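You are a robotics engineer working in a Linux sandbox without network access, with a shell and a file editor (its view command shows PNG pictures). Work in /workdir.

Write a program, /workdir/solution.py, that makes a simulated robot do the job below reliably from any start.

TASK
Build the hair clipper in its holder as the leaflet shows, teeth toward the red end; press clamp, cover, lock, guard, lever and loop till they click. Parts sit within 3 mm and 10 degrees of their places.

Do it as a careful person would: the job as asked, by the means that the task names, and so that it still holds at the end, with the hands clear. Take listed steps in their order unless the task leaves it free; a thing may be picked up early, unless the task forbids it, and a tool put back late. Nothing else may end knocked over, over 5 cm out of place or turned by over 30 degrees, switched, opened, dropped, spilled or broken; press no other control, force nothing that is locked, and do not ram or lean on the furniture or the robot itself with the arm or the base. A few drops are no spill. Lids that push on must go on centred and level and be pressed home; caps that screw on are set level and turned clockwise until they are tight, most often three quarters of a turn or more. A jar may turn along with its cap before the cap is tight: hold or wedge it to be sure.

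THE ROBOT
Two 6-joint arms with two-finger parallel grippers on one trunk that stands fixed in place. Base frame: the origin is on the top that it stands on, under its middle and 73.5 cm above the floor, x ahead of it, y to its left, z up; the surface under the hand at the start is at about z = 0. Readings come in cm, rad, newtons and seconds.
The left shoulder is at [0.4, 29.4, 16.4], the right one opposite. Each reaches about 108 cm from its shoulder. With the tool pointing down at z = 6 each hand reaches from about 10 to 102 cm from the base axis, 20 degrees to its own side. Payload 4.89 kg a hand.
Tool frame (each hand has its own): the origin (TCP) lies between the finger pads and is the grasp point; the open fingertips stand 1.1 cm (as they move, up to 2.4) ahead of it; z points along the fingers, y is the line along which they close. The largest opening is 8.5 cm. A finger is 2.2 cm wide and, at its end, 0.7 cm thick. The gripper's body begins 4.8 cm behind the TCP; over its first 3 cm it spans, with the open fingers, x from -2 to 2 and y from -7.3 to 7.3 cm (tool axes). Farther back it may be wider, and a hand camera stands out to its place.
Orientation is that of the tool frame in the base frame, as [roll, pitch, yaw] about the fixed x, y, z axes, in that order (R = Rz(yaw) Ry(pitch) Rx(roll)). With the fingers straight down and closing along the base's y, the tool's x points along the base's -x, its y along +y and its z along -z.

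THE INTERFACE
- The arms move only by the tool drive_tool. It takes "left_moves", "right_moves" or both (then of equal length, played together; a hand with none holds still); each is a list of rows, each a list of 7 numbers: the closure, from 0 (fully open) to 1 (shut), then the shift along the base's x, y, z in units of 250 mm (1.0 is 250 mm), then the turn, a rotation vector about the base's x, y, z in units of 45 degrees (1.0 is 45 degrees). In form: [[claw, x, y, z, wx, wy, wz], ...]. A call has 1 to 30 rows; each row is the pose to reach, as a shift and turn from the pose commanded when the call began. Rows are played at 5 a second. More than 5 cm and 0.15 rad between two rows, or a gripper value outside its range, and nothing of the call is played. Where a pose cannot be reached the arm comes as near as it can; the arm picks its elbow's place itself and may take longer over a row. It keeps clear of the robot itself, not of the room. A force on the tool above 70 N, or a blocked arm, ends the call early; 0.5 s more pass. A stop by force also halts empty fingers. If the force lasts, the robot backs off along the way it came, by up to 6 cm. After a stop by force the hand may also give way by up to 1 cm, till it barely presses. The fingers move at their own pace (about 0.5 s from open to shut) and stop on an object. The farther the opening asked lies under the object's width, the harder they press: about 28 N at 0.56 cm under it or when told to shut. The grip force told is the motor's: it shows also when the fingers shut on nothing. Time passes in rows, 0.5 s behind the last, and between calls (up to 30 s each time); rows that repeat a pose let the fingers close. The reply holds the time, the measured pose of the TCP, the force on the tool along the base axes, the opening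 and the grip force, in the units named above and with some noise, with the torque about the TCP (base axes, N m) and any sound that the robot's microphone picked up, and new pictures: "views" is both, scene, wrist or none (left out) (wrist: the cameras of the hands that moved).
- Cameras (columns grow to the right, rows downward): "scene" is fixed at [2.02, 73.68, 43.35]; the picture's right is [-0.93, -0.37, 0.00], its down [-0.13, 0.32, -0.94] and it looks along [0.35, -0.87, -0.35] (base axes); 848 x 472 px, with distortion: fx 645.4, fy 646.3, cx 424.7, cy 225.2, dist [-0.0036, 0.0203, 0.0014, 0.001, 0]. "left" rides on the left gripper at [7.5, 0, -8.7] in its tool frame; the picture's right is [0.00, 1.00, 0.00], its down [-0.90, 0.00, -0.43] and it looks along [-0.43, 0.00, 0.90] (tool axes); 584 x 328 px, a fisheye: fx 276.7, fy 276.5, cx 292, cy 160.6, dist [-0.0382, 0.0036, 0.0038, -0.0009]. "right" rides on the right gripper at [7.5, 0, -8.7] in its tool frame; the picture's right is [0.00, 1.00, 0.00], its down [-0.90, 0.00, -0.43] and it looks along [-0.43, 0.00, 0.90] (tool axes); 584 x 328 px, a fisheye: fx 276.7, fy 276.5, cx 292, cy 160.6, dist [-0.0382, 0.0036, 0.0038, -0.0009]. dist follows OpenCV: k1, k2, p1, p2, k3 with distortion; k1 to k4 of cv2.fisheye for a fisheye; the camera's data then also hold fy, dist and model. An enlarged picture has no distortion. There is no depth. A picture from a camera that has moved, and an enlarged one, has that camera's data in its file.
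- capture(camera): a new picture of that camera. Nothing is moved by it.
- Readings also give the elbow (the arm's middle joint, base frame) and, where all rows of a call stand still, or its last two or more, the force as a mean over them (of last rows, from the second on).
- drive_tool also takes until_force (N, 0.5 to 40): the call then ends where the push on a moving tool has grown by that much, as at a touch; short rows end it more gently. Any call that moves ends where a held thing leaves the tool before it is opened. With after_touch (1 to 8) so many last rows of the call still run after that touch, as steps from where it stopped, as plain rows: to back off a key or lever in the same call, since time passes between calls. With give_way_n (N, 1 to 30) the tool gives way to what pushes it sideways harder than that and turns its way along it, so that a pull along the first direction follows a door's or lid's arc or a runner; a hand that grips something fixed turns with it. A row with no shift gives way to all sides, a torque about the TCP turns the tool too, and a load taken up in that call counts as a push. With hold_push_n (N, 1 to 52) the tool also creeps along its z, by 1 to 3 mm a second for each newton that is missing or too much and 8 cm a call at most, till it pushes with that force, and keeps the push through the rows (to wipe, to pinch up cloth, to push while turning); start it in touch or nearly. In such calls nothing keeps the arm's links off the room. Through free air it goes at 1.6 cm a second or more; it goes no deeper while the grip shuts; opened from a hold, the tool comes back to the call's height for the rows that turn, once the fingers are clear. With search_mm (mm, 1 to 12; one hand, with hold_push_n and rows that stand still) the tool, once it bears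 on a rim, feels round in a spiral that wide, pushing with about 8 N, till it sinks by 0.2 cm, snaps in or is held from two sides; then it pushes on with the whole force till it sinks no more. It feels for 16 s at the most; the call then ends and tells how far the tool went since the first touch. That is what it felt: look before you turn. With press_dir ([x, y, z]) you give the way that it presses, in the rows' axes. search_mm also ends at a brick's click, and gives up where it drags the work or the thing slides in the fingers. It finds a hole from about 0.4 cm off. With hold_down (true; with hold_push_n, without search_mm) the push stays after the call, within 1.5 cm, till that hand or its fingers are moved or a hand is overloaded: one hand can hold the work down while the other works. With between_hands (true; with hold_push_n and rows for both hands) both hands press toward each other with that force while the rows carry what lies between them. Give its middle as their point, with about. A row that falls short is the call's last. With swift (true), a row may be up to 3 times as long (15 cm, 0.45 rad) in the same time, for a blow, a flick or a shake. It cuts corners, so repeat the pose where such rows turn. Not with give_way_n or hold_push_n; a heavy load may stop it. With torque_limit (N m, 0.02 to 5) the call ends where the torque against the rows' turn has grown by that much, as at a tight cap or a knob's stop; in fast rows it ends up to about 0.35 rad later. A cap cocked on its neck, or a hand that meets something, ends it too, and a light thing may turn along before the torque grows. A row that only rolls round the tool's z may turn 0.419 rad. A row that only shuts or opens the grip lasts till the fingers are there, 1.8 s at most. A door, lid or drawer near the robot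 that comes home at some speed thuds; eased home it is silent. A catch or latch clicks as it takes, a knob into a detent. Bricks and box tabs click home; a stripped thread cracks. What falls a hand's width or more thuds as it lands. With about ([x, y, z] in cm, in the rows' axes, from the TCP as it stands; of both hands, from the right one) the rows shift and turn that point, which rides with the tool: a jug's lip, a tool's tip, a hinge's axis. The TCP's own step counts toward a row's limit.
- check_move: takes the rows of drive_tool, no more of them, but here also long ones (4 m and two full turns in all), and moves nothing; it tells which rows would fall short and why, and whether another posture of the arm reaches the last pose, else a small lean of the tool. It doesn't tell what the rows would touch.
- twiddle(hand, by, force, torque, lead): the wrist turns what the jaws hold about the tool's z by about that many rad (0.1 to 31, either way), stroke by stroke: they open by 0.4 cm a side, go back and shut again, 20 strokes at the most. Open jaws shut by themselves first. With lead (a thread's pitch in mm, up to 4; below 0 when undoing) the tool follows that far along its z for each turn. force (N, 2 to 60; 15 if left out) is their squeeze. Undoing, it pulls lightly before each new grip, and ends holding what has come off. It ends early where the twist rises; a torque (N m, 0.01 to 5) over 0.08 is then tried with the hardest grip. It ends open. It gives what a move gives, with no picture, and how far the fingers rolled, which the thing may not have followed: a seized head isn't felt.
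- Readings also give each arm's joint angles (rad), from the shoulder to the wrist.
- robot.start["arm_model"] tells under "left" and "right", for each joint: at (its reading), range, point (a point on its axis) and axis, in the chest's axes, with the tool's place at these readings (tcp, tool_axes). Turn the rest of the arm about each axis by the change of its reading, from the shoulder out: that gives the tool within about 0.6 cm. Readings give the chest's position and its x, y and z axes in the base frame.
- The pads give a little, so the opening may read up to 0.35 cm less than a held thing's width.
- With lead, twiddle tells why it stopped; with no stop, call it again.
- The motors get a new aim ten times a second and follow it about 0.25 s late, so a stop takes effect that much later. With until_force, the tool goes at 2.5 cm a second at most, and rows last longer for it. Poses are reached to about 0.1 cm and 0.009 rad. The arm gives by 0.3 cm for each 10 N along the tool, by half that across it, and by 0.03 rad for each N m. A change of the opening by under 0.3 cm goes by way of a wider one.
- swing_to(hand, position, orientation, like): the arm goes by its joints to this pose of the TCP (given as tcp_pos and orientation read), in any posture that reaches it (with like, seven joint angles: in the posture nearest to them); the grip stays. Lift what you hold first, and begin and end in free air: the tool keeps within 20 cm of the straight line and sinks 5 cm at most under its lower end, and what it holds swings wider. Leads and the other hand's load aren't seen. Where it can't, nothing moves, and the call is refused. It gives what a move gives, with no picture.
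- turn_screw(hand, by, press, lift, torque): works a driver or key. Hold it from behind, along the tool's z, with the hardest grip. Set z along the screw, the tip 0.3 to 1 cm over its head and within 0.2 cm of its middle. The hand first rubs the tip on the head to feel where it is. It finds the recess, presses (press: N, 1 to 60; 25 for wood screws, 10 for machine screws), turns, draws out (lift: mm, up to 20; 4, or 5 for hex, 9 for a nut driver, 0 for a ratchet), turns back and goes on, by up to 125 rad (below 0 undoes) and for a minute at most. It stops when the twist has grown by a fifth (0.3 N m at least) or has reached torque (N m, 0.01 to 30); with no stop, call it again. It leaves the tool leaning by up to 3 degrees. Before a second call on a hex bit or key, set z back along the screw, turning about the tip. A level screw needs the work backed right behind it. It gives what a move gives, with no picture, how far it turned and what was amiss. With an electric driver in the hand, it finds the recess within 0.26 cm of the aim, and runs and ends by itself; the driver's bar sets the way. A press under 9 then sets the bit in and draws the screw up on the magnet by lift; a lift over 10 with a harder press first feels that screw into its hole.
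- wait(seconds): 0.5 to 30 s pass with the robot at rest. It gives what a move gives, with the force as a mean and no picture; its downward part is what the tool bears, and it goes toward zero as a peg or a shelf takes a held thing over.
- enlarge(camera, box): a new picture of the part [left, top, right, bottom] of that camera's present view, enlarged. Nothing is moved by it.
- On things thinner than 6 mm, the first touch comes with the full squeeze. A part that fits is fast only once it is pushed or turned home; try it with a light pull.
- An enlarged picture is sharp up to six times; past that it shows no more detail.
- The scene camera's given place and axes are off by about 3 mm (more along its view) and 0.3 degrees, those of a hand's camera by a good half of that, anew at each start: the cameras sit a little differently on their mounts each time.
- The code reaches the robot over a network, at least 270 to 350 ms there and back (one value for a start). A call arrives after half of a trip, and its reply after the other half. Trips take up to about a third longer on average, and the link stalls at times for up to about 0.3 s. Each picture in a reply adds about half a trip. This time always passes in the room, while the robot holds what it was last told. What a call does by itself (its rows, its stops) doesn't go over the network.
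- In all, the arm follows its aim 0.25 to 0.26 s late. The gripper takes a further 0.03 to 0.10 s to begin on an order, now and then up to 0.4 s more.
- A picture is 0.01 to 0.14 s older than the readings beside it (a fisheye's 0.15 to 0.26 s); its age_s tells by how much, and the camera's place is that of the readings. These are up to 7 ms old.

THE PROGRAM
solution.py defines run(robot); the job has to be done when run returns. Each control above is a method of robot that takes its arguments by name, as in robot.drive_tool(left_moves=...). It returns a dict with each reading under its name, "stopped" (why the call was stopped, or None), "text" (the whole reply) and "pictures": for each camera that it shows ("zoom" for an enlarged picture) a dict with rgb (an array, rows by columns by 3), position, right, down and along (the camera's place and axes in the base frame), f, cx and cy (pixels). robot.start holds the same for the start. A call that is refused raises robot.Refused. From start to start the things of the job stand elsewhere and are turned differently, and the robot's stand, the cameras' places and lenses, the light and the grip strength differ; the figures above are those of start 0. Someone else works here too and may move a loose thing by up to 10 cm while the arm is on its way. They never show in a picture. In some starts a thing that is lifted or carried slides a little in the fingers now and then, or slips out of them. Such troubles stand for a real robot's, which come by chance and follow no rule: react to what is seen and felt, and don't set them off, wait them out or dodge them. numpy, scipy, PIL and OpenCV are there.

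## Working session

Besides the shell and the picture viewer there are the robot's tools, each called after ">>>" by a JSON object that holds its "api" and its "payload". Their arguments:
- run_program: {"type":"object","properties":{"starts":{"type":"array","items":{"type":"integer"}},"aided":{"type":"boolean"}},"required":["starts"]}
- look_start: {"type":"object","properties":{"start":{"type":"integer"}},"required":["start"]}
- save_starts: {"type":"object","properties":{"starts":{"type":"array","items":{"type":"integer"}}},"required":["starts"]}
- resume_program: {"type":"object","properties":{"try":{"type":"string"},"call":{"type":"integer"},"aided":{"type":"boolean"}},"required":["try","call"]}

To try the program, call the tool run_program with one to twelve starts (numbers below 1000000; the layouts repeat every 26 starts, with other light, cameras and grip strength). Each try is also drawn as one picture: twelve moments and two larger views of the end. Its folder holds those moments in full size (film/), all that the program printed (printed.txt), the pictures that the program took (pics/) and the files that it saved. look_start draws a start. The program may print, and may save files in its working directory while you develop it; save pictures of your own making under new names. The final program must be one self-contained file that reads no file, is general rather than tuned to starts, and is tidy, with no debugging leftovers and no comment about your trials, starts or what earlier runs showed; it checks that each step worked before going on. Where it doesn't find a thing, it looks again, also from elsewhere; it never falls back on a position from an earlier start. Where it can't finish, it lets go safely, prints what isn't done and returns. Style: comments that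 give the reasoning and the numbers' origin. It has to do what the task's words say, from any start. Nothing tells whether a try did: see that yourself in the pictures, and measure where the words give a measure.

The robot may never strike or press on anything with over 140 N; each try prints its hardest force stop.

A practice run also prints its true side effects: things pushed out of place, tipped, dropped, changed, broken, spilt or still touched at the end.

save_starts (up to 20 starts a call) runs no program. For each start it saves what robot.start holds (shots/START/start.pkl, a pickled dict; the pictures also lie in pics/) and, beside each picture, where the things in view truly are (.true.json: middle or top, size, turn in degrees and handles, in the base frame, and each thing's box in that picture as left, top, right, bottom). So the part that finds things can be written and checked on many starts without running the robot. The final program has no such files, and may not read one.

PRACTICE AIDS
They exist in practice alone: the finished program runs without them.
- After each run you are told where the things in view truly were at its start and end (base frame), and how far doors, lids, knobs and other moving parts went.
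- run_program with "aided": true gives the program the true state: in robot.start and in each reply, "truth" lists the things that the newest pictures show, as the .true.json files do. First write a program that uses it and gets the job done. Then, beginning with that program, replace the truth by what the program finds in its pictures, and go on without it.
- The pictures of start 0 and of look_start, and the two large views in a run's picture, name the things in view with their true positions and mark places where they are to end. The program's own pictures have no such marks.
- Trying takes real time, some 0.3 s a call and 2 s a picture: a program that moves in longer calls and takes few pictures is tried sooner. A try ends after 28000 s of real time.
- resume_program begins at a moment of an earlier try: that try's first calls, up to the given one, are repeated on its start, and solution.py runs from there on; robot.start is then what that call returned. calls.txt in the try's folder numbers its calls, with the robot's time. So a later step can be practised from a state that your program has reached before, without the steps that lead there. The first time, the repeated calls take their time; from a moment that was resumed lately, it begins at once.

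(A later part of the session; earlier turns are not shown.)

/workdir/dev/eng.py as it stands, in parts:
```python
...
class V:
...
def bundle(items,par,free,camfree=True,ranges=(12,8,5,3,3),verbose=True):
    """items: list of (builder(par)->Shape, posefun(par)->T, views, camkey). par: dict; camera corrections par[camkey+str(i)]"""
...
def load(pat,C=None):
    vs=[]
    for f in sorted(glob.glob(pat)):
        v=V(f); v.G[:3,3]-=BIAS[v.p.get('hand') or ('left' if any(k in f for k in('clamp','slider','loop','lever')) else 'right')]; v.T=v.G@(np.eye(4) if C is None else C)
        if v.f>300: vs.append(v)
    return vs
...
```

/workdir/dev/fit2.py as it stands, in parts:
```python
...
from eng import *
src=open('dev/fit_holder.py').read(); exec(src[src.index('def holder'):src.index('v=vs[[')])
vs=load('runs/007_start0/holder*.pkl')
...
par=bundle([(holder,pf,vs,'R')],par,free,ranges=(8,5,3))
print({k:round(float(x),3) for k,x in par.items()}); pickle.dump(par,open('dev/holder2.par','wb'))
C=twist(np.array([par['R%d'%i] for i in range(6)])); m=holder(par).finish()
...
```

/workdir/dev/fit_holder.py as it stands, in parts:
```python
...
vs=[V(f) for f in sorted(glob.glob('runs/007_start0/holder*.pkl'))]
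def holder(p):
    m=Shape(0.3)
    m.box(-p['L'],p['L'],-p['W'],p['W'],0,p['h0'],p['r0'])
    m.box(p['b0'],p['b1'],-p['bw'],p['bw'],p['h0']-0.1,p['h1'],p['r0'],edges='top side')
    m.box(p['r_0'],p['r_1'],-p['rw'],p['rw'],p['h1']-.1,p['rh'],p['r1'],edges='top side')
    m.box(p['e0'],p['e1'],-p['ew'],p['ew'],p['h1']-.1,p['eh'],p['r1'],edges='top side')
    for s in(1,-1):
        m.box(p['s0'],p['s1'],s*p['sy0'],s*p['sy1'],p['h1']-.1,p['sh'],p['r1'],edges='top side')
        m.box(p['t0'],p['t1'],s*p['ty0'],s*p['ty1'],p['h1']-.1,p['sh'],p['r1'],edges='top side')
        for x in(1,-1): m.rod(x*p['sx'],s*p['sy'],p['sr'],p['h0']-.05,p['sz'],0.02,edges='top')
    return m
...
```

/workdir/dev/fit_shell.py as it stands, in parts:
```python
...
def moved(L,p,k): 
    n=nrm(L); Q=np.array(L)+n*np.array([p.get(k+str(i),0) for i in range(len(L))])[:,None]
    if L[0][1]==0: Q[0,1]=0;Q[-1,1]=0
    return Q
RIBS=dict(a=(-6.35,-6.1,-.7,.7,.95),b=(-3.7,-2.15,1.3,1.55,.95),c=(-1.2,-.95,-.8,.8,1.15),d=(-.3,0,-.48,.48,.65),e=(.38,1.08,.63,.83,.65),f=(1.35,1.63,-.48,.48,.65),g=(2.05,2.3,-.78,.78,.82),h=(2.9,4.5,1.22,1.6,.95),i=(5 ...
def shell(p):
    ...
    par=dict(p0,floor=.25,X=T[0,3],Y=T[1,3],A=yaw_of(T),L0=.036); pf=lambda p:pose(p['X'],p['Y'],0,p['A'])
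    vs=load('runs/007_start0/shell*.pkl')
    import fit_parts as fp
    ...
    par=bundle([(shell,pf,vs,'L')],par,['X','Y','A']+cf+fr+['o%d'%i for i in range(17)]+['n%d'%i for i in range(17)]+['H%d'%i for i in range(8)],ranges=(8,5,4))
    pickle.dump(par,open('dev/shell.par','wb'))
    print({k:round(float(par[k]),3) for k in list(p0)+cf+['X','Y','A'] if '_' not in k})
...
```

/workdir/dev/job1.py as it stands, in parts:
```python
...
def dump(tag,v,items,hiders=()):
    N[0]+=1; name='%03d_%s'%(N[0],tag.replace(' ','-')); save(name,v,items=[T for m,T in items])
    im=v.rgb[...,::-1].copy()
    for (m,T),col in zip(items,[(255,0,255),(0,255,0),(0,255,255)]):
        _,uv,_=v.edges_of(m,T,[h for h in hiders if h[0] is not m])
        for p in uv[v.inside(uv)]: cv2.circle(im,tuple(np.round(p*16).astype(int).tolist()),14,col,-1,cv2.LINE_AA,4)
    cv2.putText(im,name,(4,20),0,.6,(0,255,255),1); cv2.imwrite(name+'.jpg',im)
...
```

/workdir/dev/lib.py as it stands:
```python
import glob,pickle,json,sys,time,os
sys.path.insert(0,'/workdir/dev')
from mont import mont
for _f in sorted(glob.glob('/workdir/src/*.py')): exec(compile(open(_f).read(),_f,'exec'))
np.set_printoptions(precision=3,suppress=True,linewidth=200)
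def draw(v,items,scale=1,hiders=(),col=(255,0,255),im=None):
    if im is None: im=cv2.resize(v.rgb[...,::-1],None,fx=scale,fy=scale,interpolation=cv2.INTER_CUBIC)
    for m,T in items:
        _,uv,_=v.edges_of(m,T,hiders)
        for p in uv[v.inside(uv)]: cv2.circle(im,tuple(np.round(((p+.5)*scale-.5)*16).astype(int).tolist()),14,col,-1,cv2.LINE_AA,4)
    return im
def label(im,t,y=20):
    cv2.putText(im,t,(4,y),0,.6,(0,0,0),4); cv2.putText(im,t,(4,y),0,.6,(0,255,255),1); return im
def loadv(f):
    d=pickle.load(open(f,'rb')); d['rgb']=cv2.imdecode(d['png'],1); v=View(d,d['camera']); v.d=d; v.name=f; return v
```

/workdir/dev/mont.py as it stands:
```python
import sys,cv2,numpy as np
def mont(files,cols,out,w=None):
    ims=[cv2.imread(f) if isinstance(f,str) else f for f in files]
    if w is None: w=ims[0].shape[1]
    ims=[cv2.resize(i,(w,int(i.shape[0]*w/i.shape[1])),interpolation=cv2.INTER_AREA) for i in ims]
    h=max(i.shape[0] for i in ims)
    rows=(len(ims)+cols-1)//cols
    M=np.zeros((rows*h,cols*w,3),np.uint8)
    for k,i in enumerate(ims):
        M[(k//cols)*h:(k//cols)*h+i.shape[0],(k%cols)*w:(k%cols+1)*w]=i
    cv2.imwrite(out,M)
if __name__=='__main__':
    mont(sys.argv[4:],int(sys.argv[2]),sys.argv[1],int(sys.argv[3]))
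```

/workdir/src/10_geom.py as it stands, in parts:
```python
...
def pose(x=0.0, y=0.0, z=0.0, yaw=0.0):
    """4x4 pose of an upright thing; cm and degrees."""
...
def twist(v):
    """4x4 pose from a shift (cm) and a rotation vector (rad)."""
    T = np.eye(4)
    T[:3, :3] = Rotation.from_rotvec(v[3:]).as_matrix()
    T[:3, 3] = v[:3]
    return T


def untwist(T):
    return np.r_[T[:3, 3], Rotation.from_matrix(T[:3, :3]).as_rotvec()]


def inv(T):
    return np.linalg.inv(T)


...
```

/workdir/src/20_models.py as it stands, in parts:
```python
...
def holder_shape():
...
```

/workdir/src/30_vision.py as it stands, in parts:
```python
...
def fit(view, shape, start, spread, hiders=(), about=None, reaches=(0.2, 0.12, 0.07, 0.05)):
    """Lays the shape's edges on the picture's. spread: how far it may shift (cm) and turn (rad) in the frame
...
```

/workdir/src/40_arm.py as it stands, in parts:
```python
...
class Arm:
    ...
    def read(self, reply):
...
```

>>> {"api": "run_program", "payload": {"starts": [0], "aided": true}}

```text
start 0: the program crashed; ended at 180 s after 92 calls; force stops 0; side effects: none; picture: runs/012_start0/film.png
truly, at the start (base frame, cm): open clipper shell middle [52.5, 25.4, 1.7], turned -164.0 degrees; switch slider middle [35.3, 14.6, 0.9], turned -106.0 degrees; circuit board middle [21.4, -25.0, 2.0], turned -73.0 degrees; battery pack middle [26.3, -14.7, 1.0], turned 99.0 degrees; clipper motor middle [44.0, -10.0, 0.9], turned -25.0 degrees; drive block middle [18.1, -10.9, 0.5], turned -77.0 degrees; gold comb plate middle [23.1, -30.4, 1.5], turned -73.0 degrees; steel comb plate middle [25.1, -36.9, 1.6], turned -73.0 degrees; motor clamp middle [31.2, 7.5, 0.8], turned -18.0 degrees; clipper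 cover middle [41.1, -36.8, 1.0], turned -123.0 degrees; plate lock middle [29.5, -47.7, 0.5], turned -117.0 degrees; grey guard comb middle [45.3, -23.8, 0.9], turned 85.0 degrees; taper lever middle [33.1, 22.4, 0.6], turned -147.0 degrees; hanging loop middle [20.6, 19.3, 0.5], turned 55.0 degrees; clipper leaflet middle [60.9, -9.5, 13.3], turned -90.0 degrees; ribbed rest middle [23.4, -31.3, 0.7], turned -73.0 degrees
truly, at the end (base frame, cm): open clipper shell middle [34.3, -8.3, 4.7], turned -90.0 degrees; switch slider middle [35.0, -9.0, 4.3], turned -90.0 degrees; circuit board middle [21.4, -25.0, 2.0], turned -73.0 degrees; battery pack middle [26.3, -14.7, 1.0], turned 99.0 degrees; clipper motor middle [44.0, -10.0, 0.9], turned -25.0 degrees; drive block middle [18.1, -10.9, 0.5], turned -77.0 degrees; gold comb plate middle [23.1, -30.4, 1.5], turned -73.0 degrees; steel comb plate middle [25.1, -36.9, 1.6], turned -73.0 degrees; motor clamp middle [31.2, 7.5, 0.8], turned -18.0 degrees; clipper cover middle [41.1, -36.8, 1.0], turned -123.0 degrees; plate lock middle [29.5, -47.7, 0.5], turned -117.0 degrees; grey guard comb middle [45.3, -23.8, 0.9], turned 85.0 degrees; taper lever middle [33.1, 22.4, 0.6], turned -147.0 degrees; hanging loop middle [20.6, 19.3, 0.5], turned 55.0 degrees; clipper leaflet middle [60.9, -9.5, 13.3], turned -90.0 degrees; ribbed rest middle [23.4, -31.3, 0.7], turned -73.0 degrees
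tool's z of: [2.269, -3.665]
  shell in holder [-1.221 -0.007  3.177 -0.002  0.002 -0.001] 0.7519819982398844
  truth [{'name': 'open clipper shell', 'centre': [34.3, -8.3, 4.7], 'size': [17.3, 6.0, 3.4], 'yaw': -90.0, 'tilt': 0, 'foot_top_z': [3.0, 6.5]}]
slider left 106.2
  q 0.81 0.83 shift [ 0.078  0.006 -0.013] truth [-0.01  -0.019  0.01 ]
    at grip F [-0.7 -0.1 -0.7] w 2.41 0.1 left joints allow a turn about the tool's z of: [1.571, -4.363]
    closed F [0.1  0.13 0.12] w 1.21 18.7 left joints allow a turn about the tool's z of: [1.571, -4.363]
  grip dev [ 0.008 -0.02  -0.04  -0.004  0.002 -0.002]
    hover F [-0.1 -0.1 -0.1] w 1.21 18.6 left joints allow a turn about the tool's z of: [2.269, -3.665]
  held change [ 0.041  0.059 -0.018  0.    -0.036 -0.006] q 0.73
  base change [-0.004  0.032  0.021  0.    -0.     0.001] q 0.83
  trimmed [0.036 0.035 0.033]
  gap 0.24 lat [-0.025 -0.054]
    down F [-0.1  0.1  0.2] w 1.21 19.3 left joints allow a turn about the tool's z of: [2.269, -3.665] stopped in row 5 (left hand): TOUCH
    open F [-0.29 -0.05 -0.14] w 1.8 0.1 left joints allow a turn about the tool's z of: [2.269, -3.665]
  seated [-0.011  0.046 -0.015 -0.     0.    -0.002] q 0.00 0.82 shell [-1.214 -0.022  3.213  0.002]
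  truth [{'name': 'switch slider', 'centre': [35.0, -9.0, 4.3], 'size': [1.2, 1.2, 1.8], 'yaw': -90.0, 'tilt': 0, 'foot_top_z': [3.4, 5.2]}]
board right 34.8
  q 0.79 0.70 shift [ 0.074 -0.071  0.003] truth [ 0.03  -0.041 -0.07 ]
    at grip F [-0.6  0.1  0.8] w 4.46 0.0 right hand out of reach, approached as far as the arm can: row 1 (row 1: the arm would meet the robot's body; short by 1.2 cm and 0.0 rad) right joints allow a turn about the tool's z of: [1.571, -1.222]
    closed F [-0.02 -0.04  0.04] w 2.44 0.1 right joints allow a turn about the tool's z of: [1.571, -1.222]
  grip dev [-0.006 -0.035 -1.458 -0.002 -0.009 -0.005]
Traceback (most recent call last):
  File "solution.py", line 780, in run
    arm.go(*via,pose(z=zt-goal[2,3])@goal,goal,step=3); say(arm,'hover')
    ~~~~~~^^^^^^^^^^^^^^^^^^^^^^^^^^^^^^^^^^^^^^^^^^^^
  File "solution.py", line 661, in go
    raise Stopped(f"the {self.name} hand did not get where it should: {why}")
<run_path>.Stopped: the right hand did not get where it should: None
```

```bash
cd /workdir && head -22 runs/012_start0/printed.txt | cut -c1-200; python dev/mont.py v/a.png 4 480 runs/012_start0/00[12]*.jpg runs/012_start0/009*.jpg runs/012_start0/01*.jpg
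```

```text
right mount [-0.041  0.052  0.026 -0.312 -4.832  1.523] holder [35.019 -9.511 -0.004] -89.93537995816487 res 0.08657524492140956
left mount [ 0.002  0.094 -0.174  2.87   2.93  -2.718] holder [35.003 -9.52  -0.006] -89.82429673366947 res 0.024369845778851346
shell left 61.6
  q 0.63 0.42 shift [ 0.066 -0.049 -0.002] truth [-0.054 -0.104 -0.02 ]
    at grip F [-0.2  0.  -0.1] w 5.7 0.1 left joints allow a turn about the tool's z of: [0.175, -5.76]
    closed F [ 0.05 -0.2   0.37] w 4.54 27.4 left joints allow a turn about the tool's z of: [0.175, -5.76]
  grip dev [-0.018  0.009 -0.001  0.002 -0.002  0.004]
    hover F [-0.14 -0.01 -0.31] w 4.54 27.4 left joints allow a turn about the tool's z of: [2.269, -3.665]
  held change [-0.082  0.017  0.211 -0.002 -0.001  0.003] q 0.81
  base change [ 0.018 -0.007  0.013  0.     0.     0.   ] q 0.77
  trimmed [-0.05  -0.02   0.002]
  gap 0.21 lat [0.03 0.03]
    down F [ 0.7 -0.5 -0.1] w 4.54 27.3 left joints allow a turn about the tool's z of: [2.269, -3.665] stopped in row 9 (left hand): TOUCH
    open F [0.21 0.07 0.05] w 5.08 0.0 left joints allow a turn about the tool's z of: [2.269, -3.665]
  shell in holder [-1.221 -0.007  3.177 -0.002  0.002 -0.001] 0.7519819982398844
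  truth [{'name': 'open clipper shell', 'centre': [34.3, -8.3, 4.7], 'size': [17.3, 6.0, 3.4], 'yaw': -90.0, 'tilt': 0, 'foot_top_z': [3.0, 6.5]}]
slider left 106.2
  q 0.81 0.83 shift [ 0.078  0.006 -0.013] truth [-0.01  -0.019  0.01 ]
    at grip F [-0.7 -0.1 -0.7] w 2.41 0.1 left joints allow a turn about the tool's z of: [1.571, -4.363]
    closed F [0.1  0.13 0.12] w 1.21 18.7 left joints allow a turn about the tool's z of: [1.571, -4.363]
  grip dev [ 0.008 -0.02  -0.04  -0.004  0.002 -0.002]
    hover F [-0.1 -0.1 -0.1] w 1.21 18.6 left joints allow a turn about the tool's z of: [2.269, -3.665]
```

View /workdir/v/a.png

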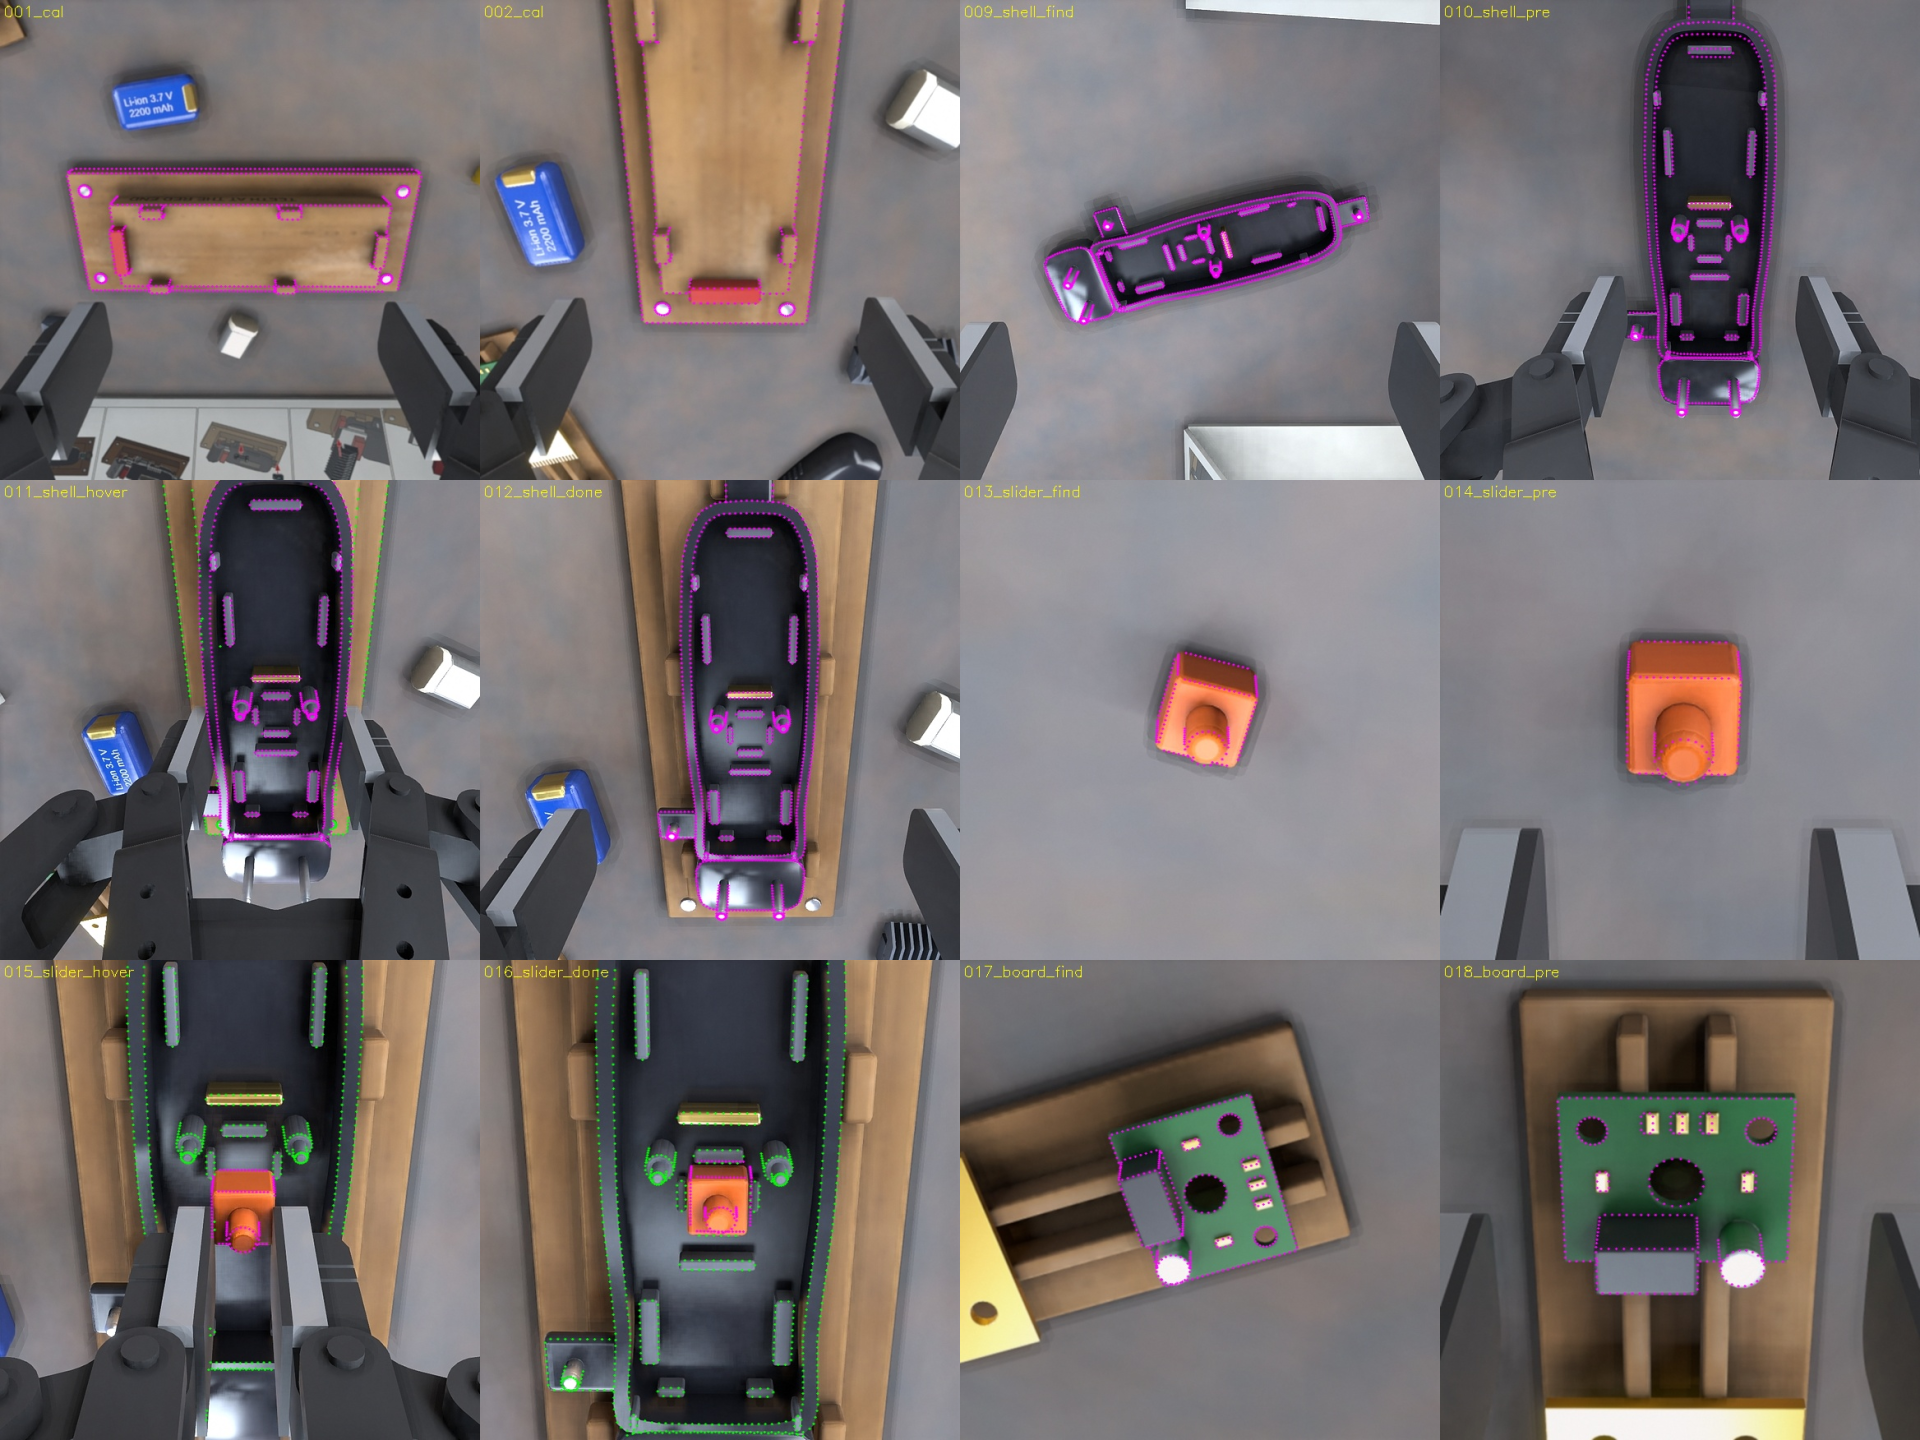

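```bash
cd /workdir && head -20 runs/012_start0/calls.txt | cut -c1-220; ls runs/012_start0/pics | head -30; cat runs/012_start0/pics/$(ls runs/012_start0/pics | grep zoom.json | head -1); python - <<'E'
import sys;sys.path.insert(0,'dev')
from lib import *
m=holder_shape()
for f in sorted(glob.glob('runs/012_start0/00*cal.pkl')):
    v=loadv(f); H=v.d['items'][0]
    T,q=fit(v,m,H,[.3,.3,.3,.02,.02,.02],reaches=(.3,.2,.12,.1,.08)); T2,q2=fit(v,m,H,[.3,.3,0,0,0,.02],reaches=(.3,.2,.12,.1,.08))
    d=T[:3,3]-H[:3,3]
    print(f[-12:],v.camera[:3,3],d,untwist(inv(H)@T)[3:]*1e3,'%.2f'%q,T2[:3,3]-H[:3,3],'%.2f'%q2)
E
```

```text
1 3.7 s drive_tool
2 7.2 s drive_tool
3 10.8 s drive_tool
4 11.2 s enlarge
5 15.6 s drive_tool
6 16.0 s enlarge
7 22.8 s drive_tool
8 23.1 s enlarge
9 27.4 s drive_tool
10 27.8 s enlarge
11 34.8 s drive_tool
12 39.2 s drive_tool
13 39.6 s enlarge
14 44.0 s drive_tool
15 44.4 s enlarge
16 51.2 s drive_tool
17 51.5 s enlarge
18 58.7 s drive_tool
19 61.6 s drive_tool
20 61.9 s enlarge
000_left.json
000_left.png
000_right.json
000_right.png
000_scene.json
000_scene.png
005_zoom.json
005_zoom.png
008_zoom.json
008_zoom.png
011_zoom.json
011_zoom.png
013_zoom.json
013_zoom.png
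018_zoom.json
018_zoom.png
021_zoom.json
021_zoom.png
024_zoom.json
024_zoom.png
028_zoom.json
028_zoom.png
031_zoom.json
031_zoom.png
034_zoom.json
034_zoom.png
044_zoom.json
044_zoom.png
061_zoom.json
061_zoom.png
{"position": [23.89, -9.68, 25.49], "right": [-0.0051, 1.0, -0.0013], "down": [0.9014, 0.0052, 0.433], "along": [0.433, 0.0011, -0.9014], "f": 467.7, "cx": 293.2, "cy": 297.3, "age_s": 0.216}/001_cal.pkl [23.958 -9.562 25.499] [-0.001 -0.005 -0.009] [-1.287  0.809  0.693] 0.68 [-0.002 -0.003  0.   ] 0.68
/002_cal.pkl [34.979 -7.84  18.229] [-0.003  0.004 -0.004] [-3.53  -0.64   0.071] 0.77 [0.    0.003 0.   ] 0.76
/003_cal.pkl [ 34.981 -11.254  18.259] [-0.     0.016  0.008] [ 0.283  0.451 -0.556] 0.78 [-0.001  0.023  0.   ] 0.78
/004_cal.pkl [46.132 -9.441 25.469] [-0.018  0.001 -0.007] [-7.501 -1.909  0.587] 0.72 [-0.001 -0.003  0.   ] 0.69
/005_cal.pkl [23.719 -9.618 25.548] [ 0.004  0.001 -0.004] [-0.515 -0.209 -0.034] 0.74 [0.003 0.001 0.   ] 0.74
/006_cal.pkl [35.022 -7.809 18.498] [-0.009 -0.006  0.006] [-3.146 -0.694  0.24 ] 0.80 [-0.005 -0.015  0.   ] 0.79
/007_cal.pkl [ 35.038 -11.239  18.458] [-0.006 -0.003  0.004] [-0.213  1.18  -0.227] 0.82 [-0.006  0.005  0.   ] 0.82
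/008_cal.pkl [46.161 -9.531 25.648] [-0.011  0.005 -0.016] [-9.503 -1.89   0.537] 0.76 [0.01  0.001 0.   ] 0.72
```

```bash
cd /workdir && cat > dev/fit3.py <<'E'
import sys;sys.path.insert(0,'dev')
from eng import *
import fit_shell as fs
src=open('dev/fit_holder.py').read(); exec(src[src.index('def holder'):src.index('v=vs[[')])
ML=twist(np.array([0.002,0.094,-0.174,2.87e-3,2.93e-3,-2.718e-3]))
def ld(f,M):
    d=pickle.load(open(f,'rb')); G=d['camera']@inv(M)
    return V(dict(rgb=cv2.imdecode(d['png'],1),f=d['f'],cx=d['cx'],cy=d['cy'],position=G[:3,3],right=G[:3,0],down=G[:3,1],along=G[:3,2]))
hv=[ld(f,ML) for f in sorted(glob.glob('runs/012_start0/00[5-8]_cal.pkl'))]
HP=pickle.load(open('dev/holder2.par','rb'))
for k in('h0','h1','rh','eh','sh','sz'): HP[k]+=.02
HM=holder(HP)
par=pickle.load(open('dev/shell.par','rb'))
zs=['rim','hz','pz','pz2','qz','tz','tpz','lz','lpz','floor']+[k+'_4' for k in fs.RIBS]
for k in zs: par[k]+=.2
par.update(L0=.002,L1=.094,L2=-.174,L3=.00287,L4=.00293,L5=-.0027,hx=35.0,hy=-9.51,ha=-89.9,X2=35.,Y2=-8.29,A2=-90.)
vs=load('runs/007_start0/shell*.pkl')+[ld(f,ML) for f in glob.glob('runs/012_start0/009_shell_find.pkl')]
pf=lambda p:pose(p['X'],p['Y'],0,p['A']); cf=['L%d'%i for i in range(6)]
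items=[(fs.shell,pf,vs,'L'),(lambda p:HM,lambda p:pose(p['hx'],p['hy'],0,p['ha']),hv,'L')]
base=['X','Y','A','hx','hy','ha']+cf
par=bundle(items,par,base,ranges=(8,6))
fr=[k for k in par if k not in base+['qx','floor','X2','Y2','A2'] and not(k[1:]=='_2' and fs.RIBS[k[0]][2]<0)]
par=bundle(items,par,base+fr,ranges=(6,4))
pickle.dump(par,open('dev/shell2.par','wb'))
print({k:round(float(par[k]),4) for k in par if '_' not in k and not(k[0] in 'onH' and k[1:].isdigit())})
for k in fs.RIBS: print(k,[round(float(par[k+'_'+str(i)]),2) for i in range(5)])
print(fs.moved(fs.OUT,par,'o').round(2).tolist(),fs.moved(fs.INN,par,'n').round(2).tolist(),fs.moved(fs.HEAD,par,'H').round(2).tolist(),sep='\n')
E
time python dev/fit3.py
```

```text
rng 8 med 0.549 20637
rng 6 med 0.475 20628
rng 6 med 0.388 20743
rng 4 med 0.348 20658
{'rim': 1.618, 'hz': 1.6104, 'px': -0.1472, 'py': 1.149, 'pr': 0.2755, 'pz': 1.4711, 'pr2': 0.1478, 'pz2': 2.0376, 'qx': 7.05, 'qy': 1.0982, 'qr': 0.1953, 'qz': 3.4943, 'rr': 0.2158, 't0': -8.5468, 'tw': 0.6536, 'tz': 1.1849, 'tx': -8.0049, 'tpz': 1.9377, 'l0': 3.8034, 'l1': 5.1333, 'ly': -3.6743, 'lz': 1.1552, 'lx': 4.4477, 'lpy': -3.0478, 'lpz': 1.9389, 'floor': 0.45, 'X': 52.7105, 'Y': 24.6968, 'A': -163.9197, 'L0': -0.0086, 'L1': 0.0763, 'L2': -0.1284, 'L3': 0.003, 'L4': 0.0026, 'L5': -0.0003, 'hx': 35.0013, 'hy': -9.5218, 'ha': -89.9755, 'X2': 35.0, 'Y2': -8.29, 'A2': -90.0}
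a [-6.34, -6.1, -0.7, 0.69, 1.0]
b [-3.74, -2.15, 1.35, 1.59, 1.01]
c [-1.2, -0.95, -0.8, 0.79, 1.21]
d [-0.29, 0.0, -0.48, 0.5, 0.71]
e [0.36, 1.05, 0.65, 0.84, 0.72]
f [1.3, 1.59, -0.48, 0.5, 0.72]
g [2.04, 2.29, -0.78, 0.79, 0.92]
h [2.95, 4.54, 1.24, 1.65, 0.99]
i [5.2, 5.44, 0.7, 1.3, 0.91]
j [-5.04, -4.65, 1.56, 1.72, 2.0]
k [5.15, 5.54, 1.66, 1.82, 2.0]
[[-7.06, 0.0], [-7.01, 0.91], [-6.77, 1.42], [-6.23, 1.77], [-5.51, 2.0], [-4.5, 2.11], [-3.0, 2.24], [-1.5, 2.27], [0.0, 2.27], [1.0, 2.26], [2.0, 2.18], [3.5, 2.1], [4.5, 2.15], [5.2, 2.2], [5.71, 2.13], [5.9, 1.85], [5.85, 0.0]]
[[-6.74, 0.0], [-6.72, 0.81], [-6.53, 1.22], [-6.08, 1.5], [-5.46, 1.7], [-4.5, 1.8], [-3.0, 1.93], [-1.5, 1.97], [0.0, 1.97], [1.0, 1.96], [2.0, 1.88], [3.5, 1.79], [4.5, 1.85], [5.2, 1.88], [5.51, 1.76], [5.64, 1.3], [5.66, 0.0]]
[[5.85, 1.62], [5.96, 2.03], [6.38, 2.23], [7.0, 2.25], [7.71, 2.21], [8.26, 2.09], [8.59, 1.69], [8.64, 1.0]]
real	1m19.808s
user	1m23.790s
sys	0m0.632s
```

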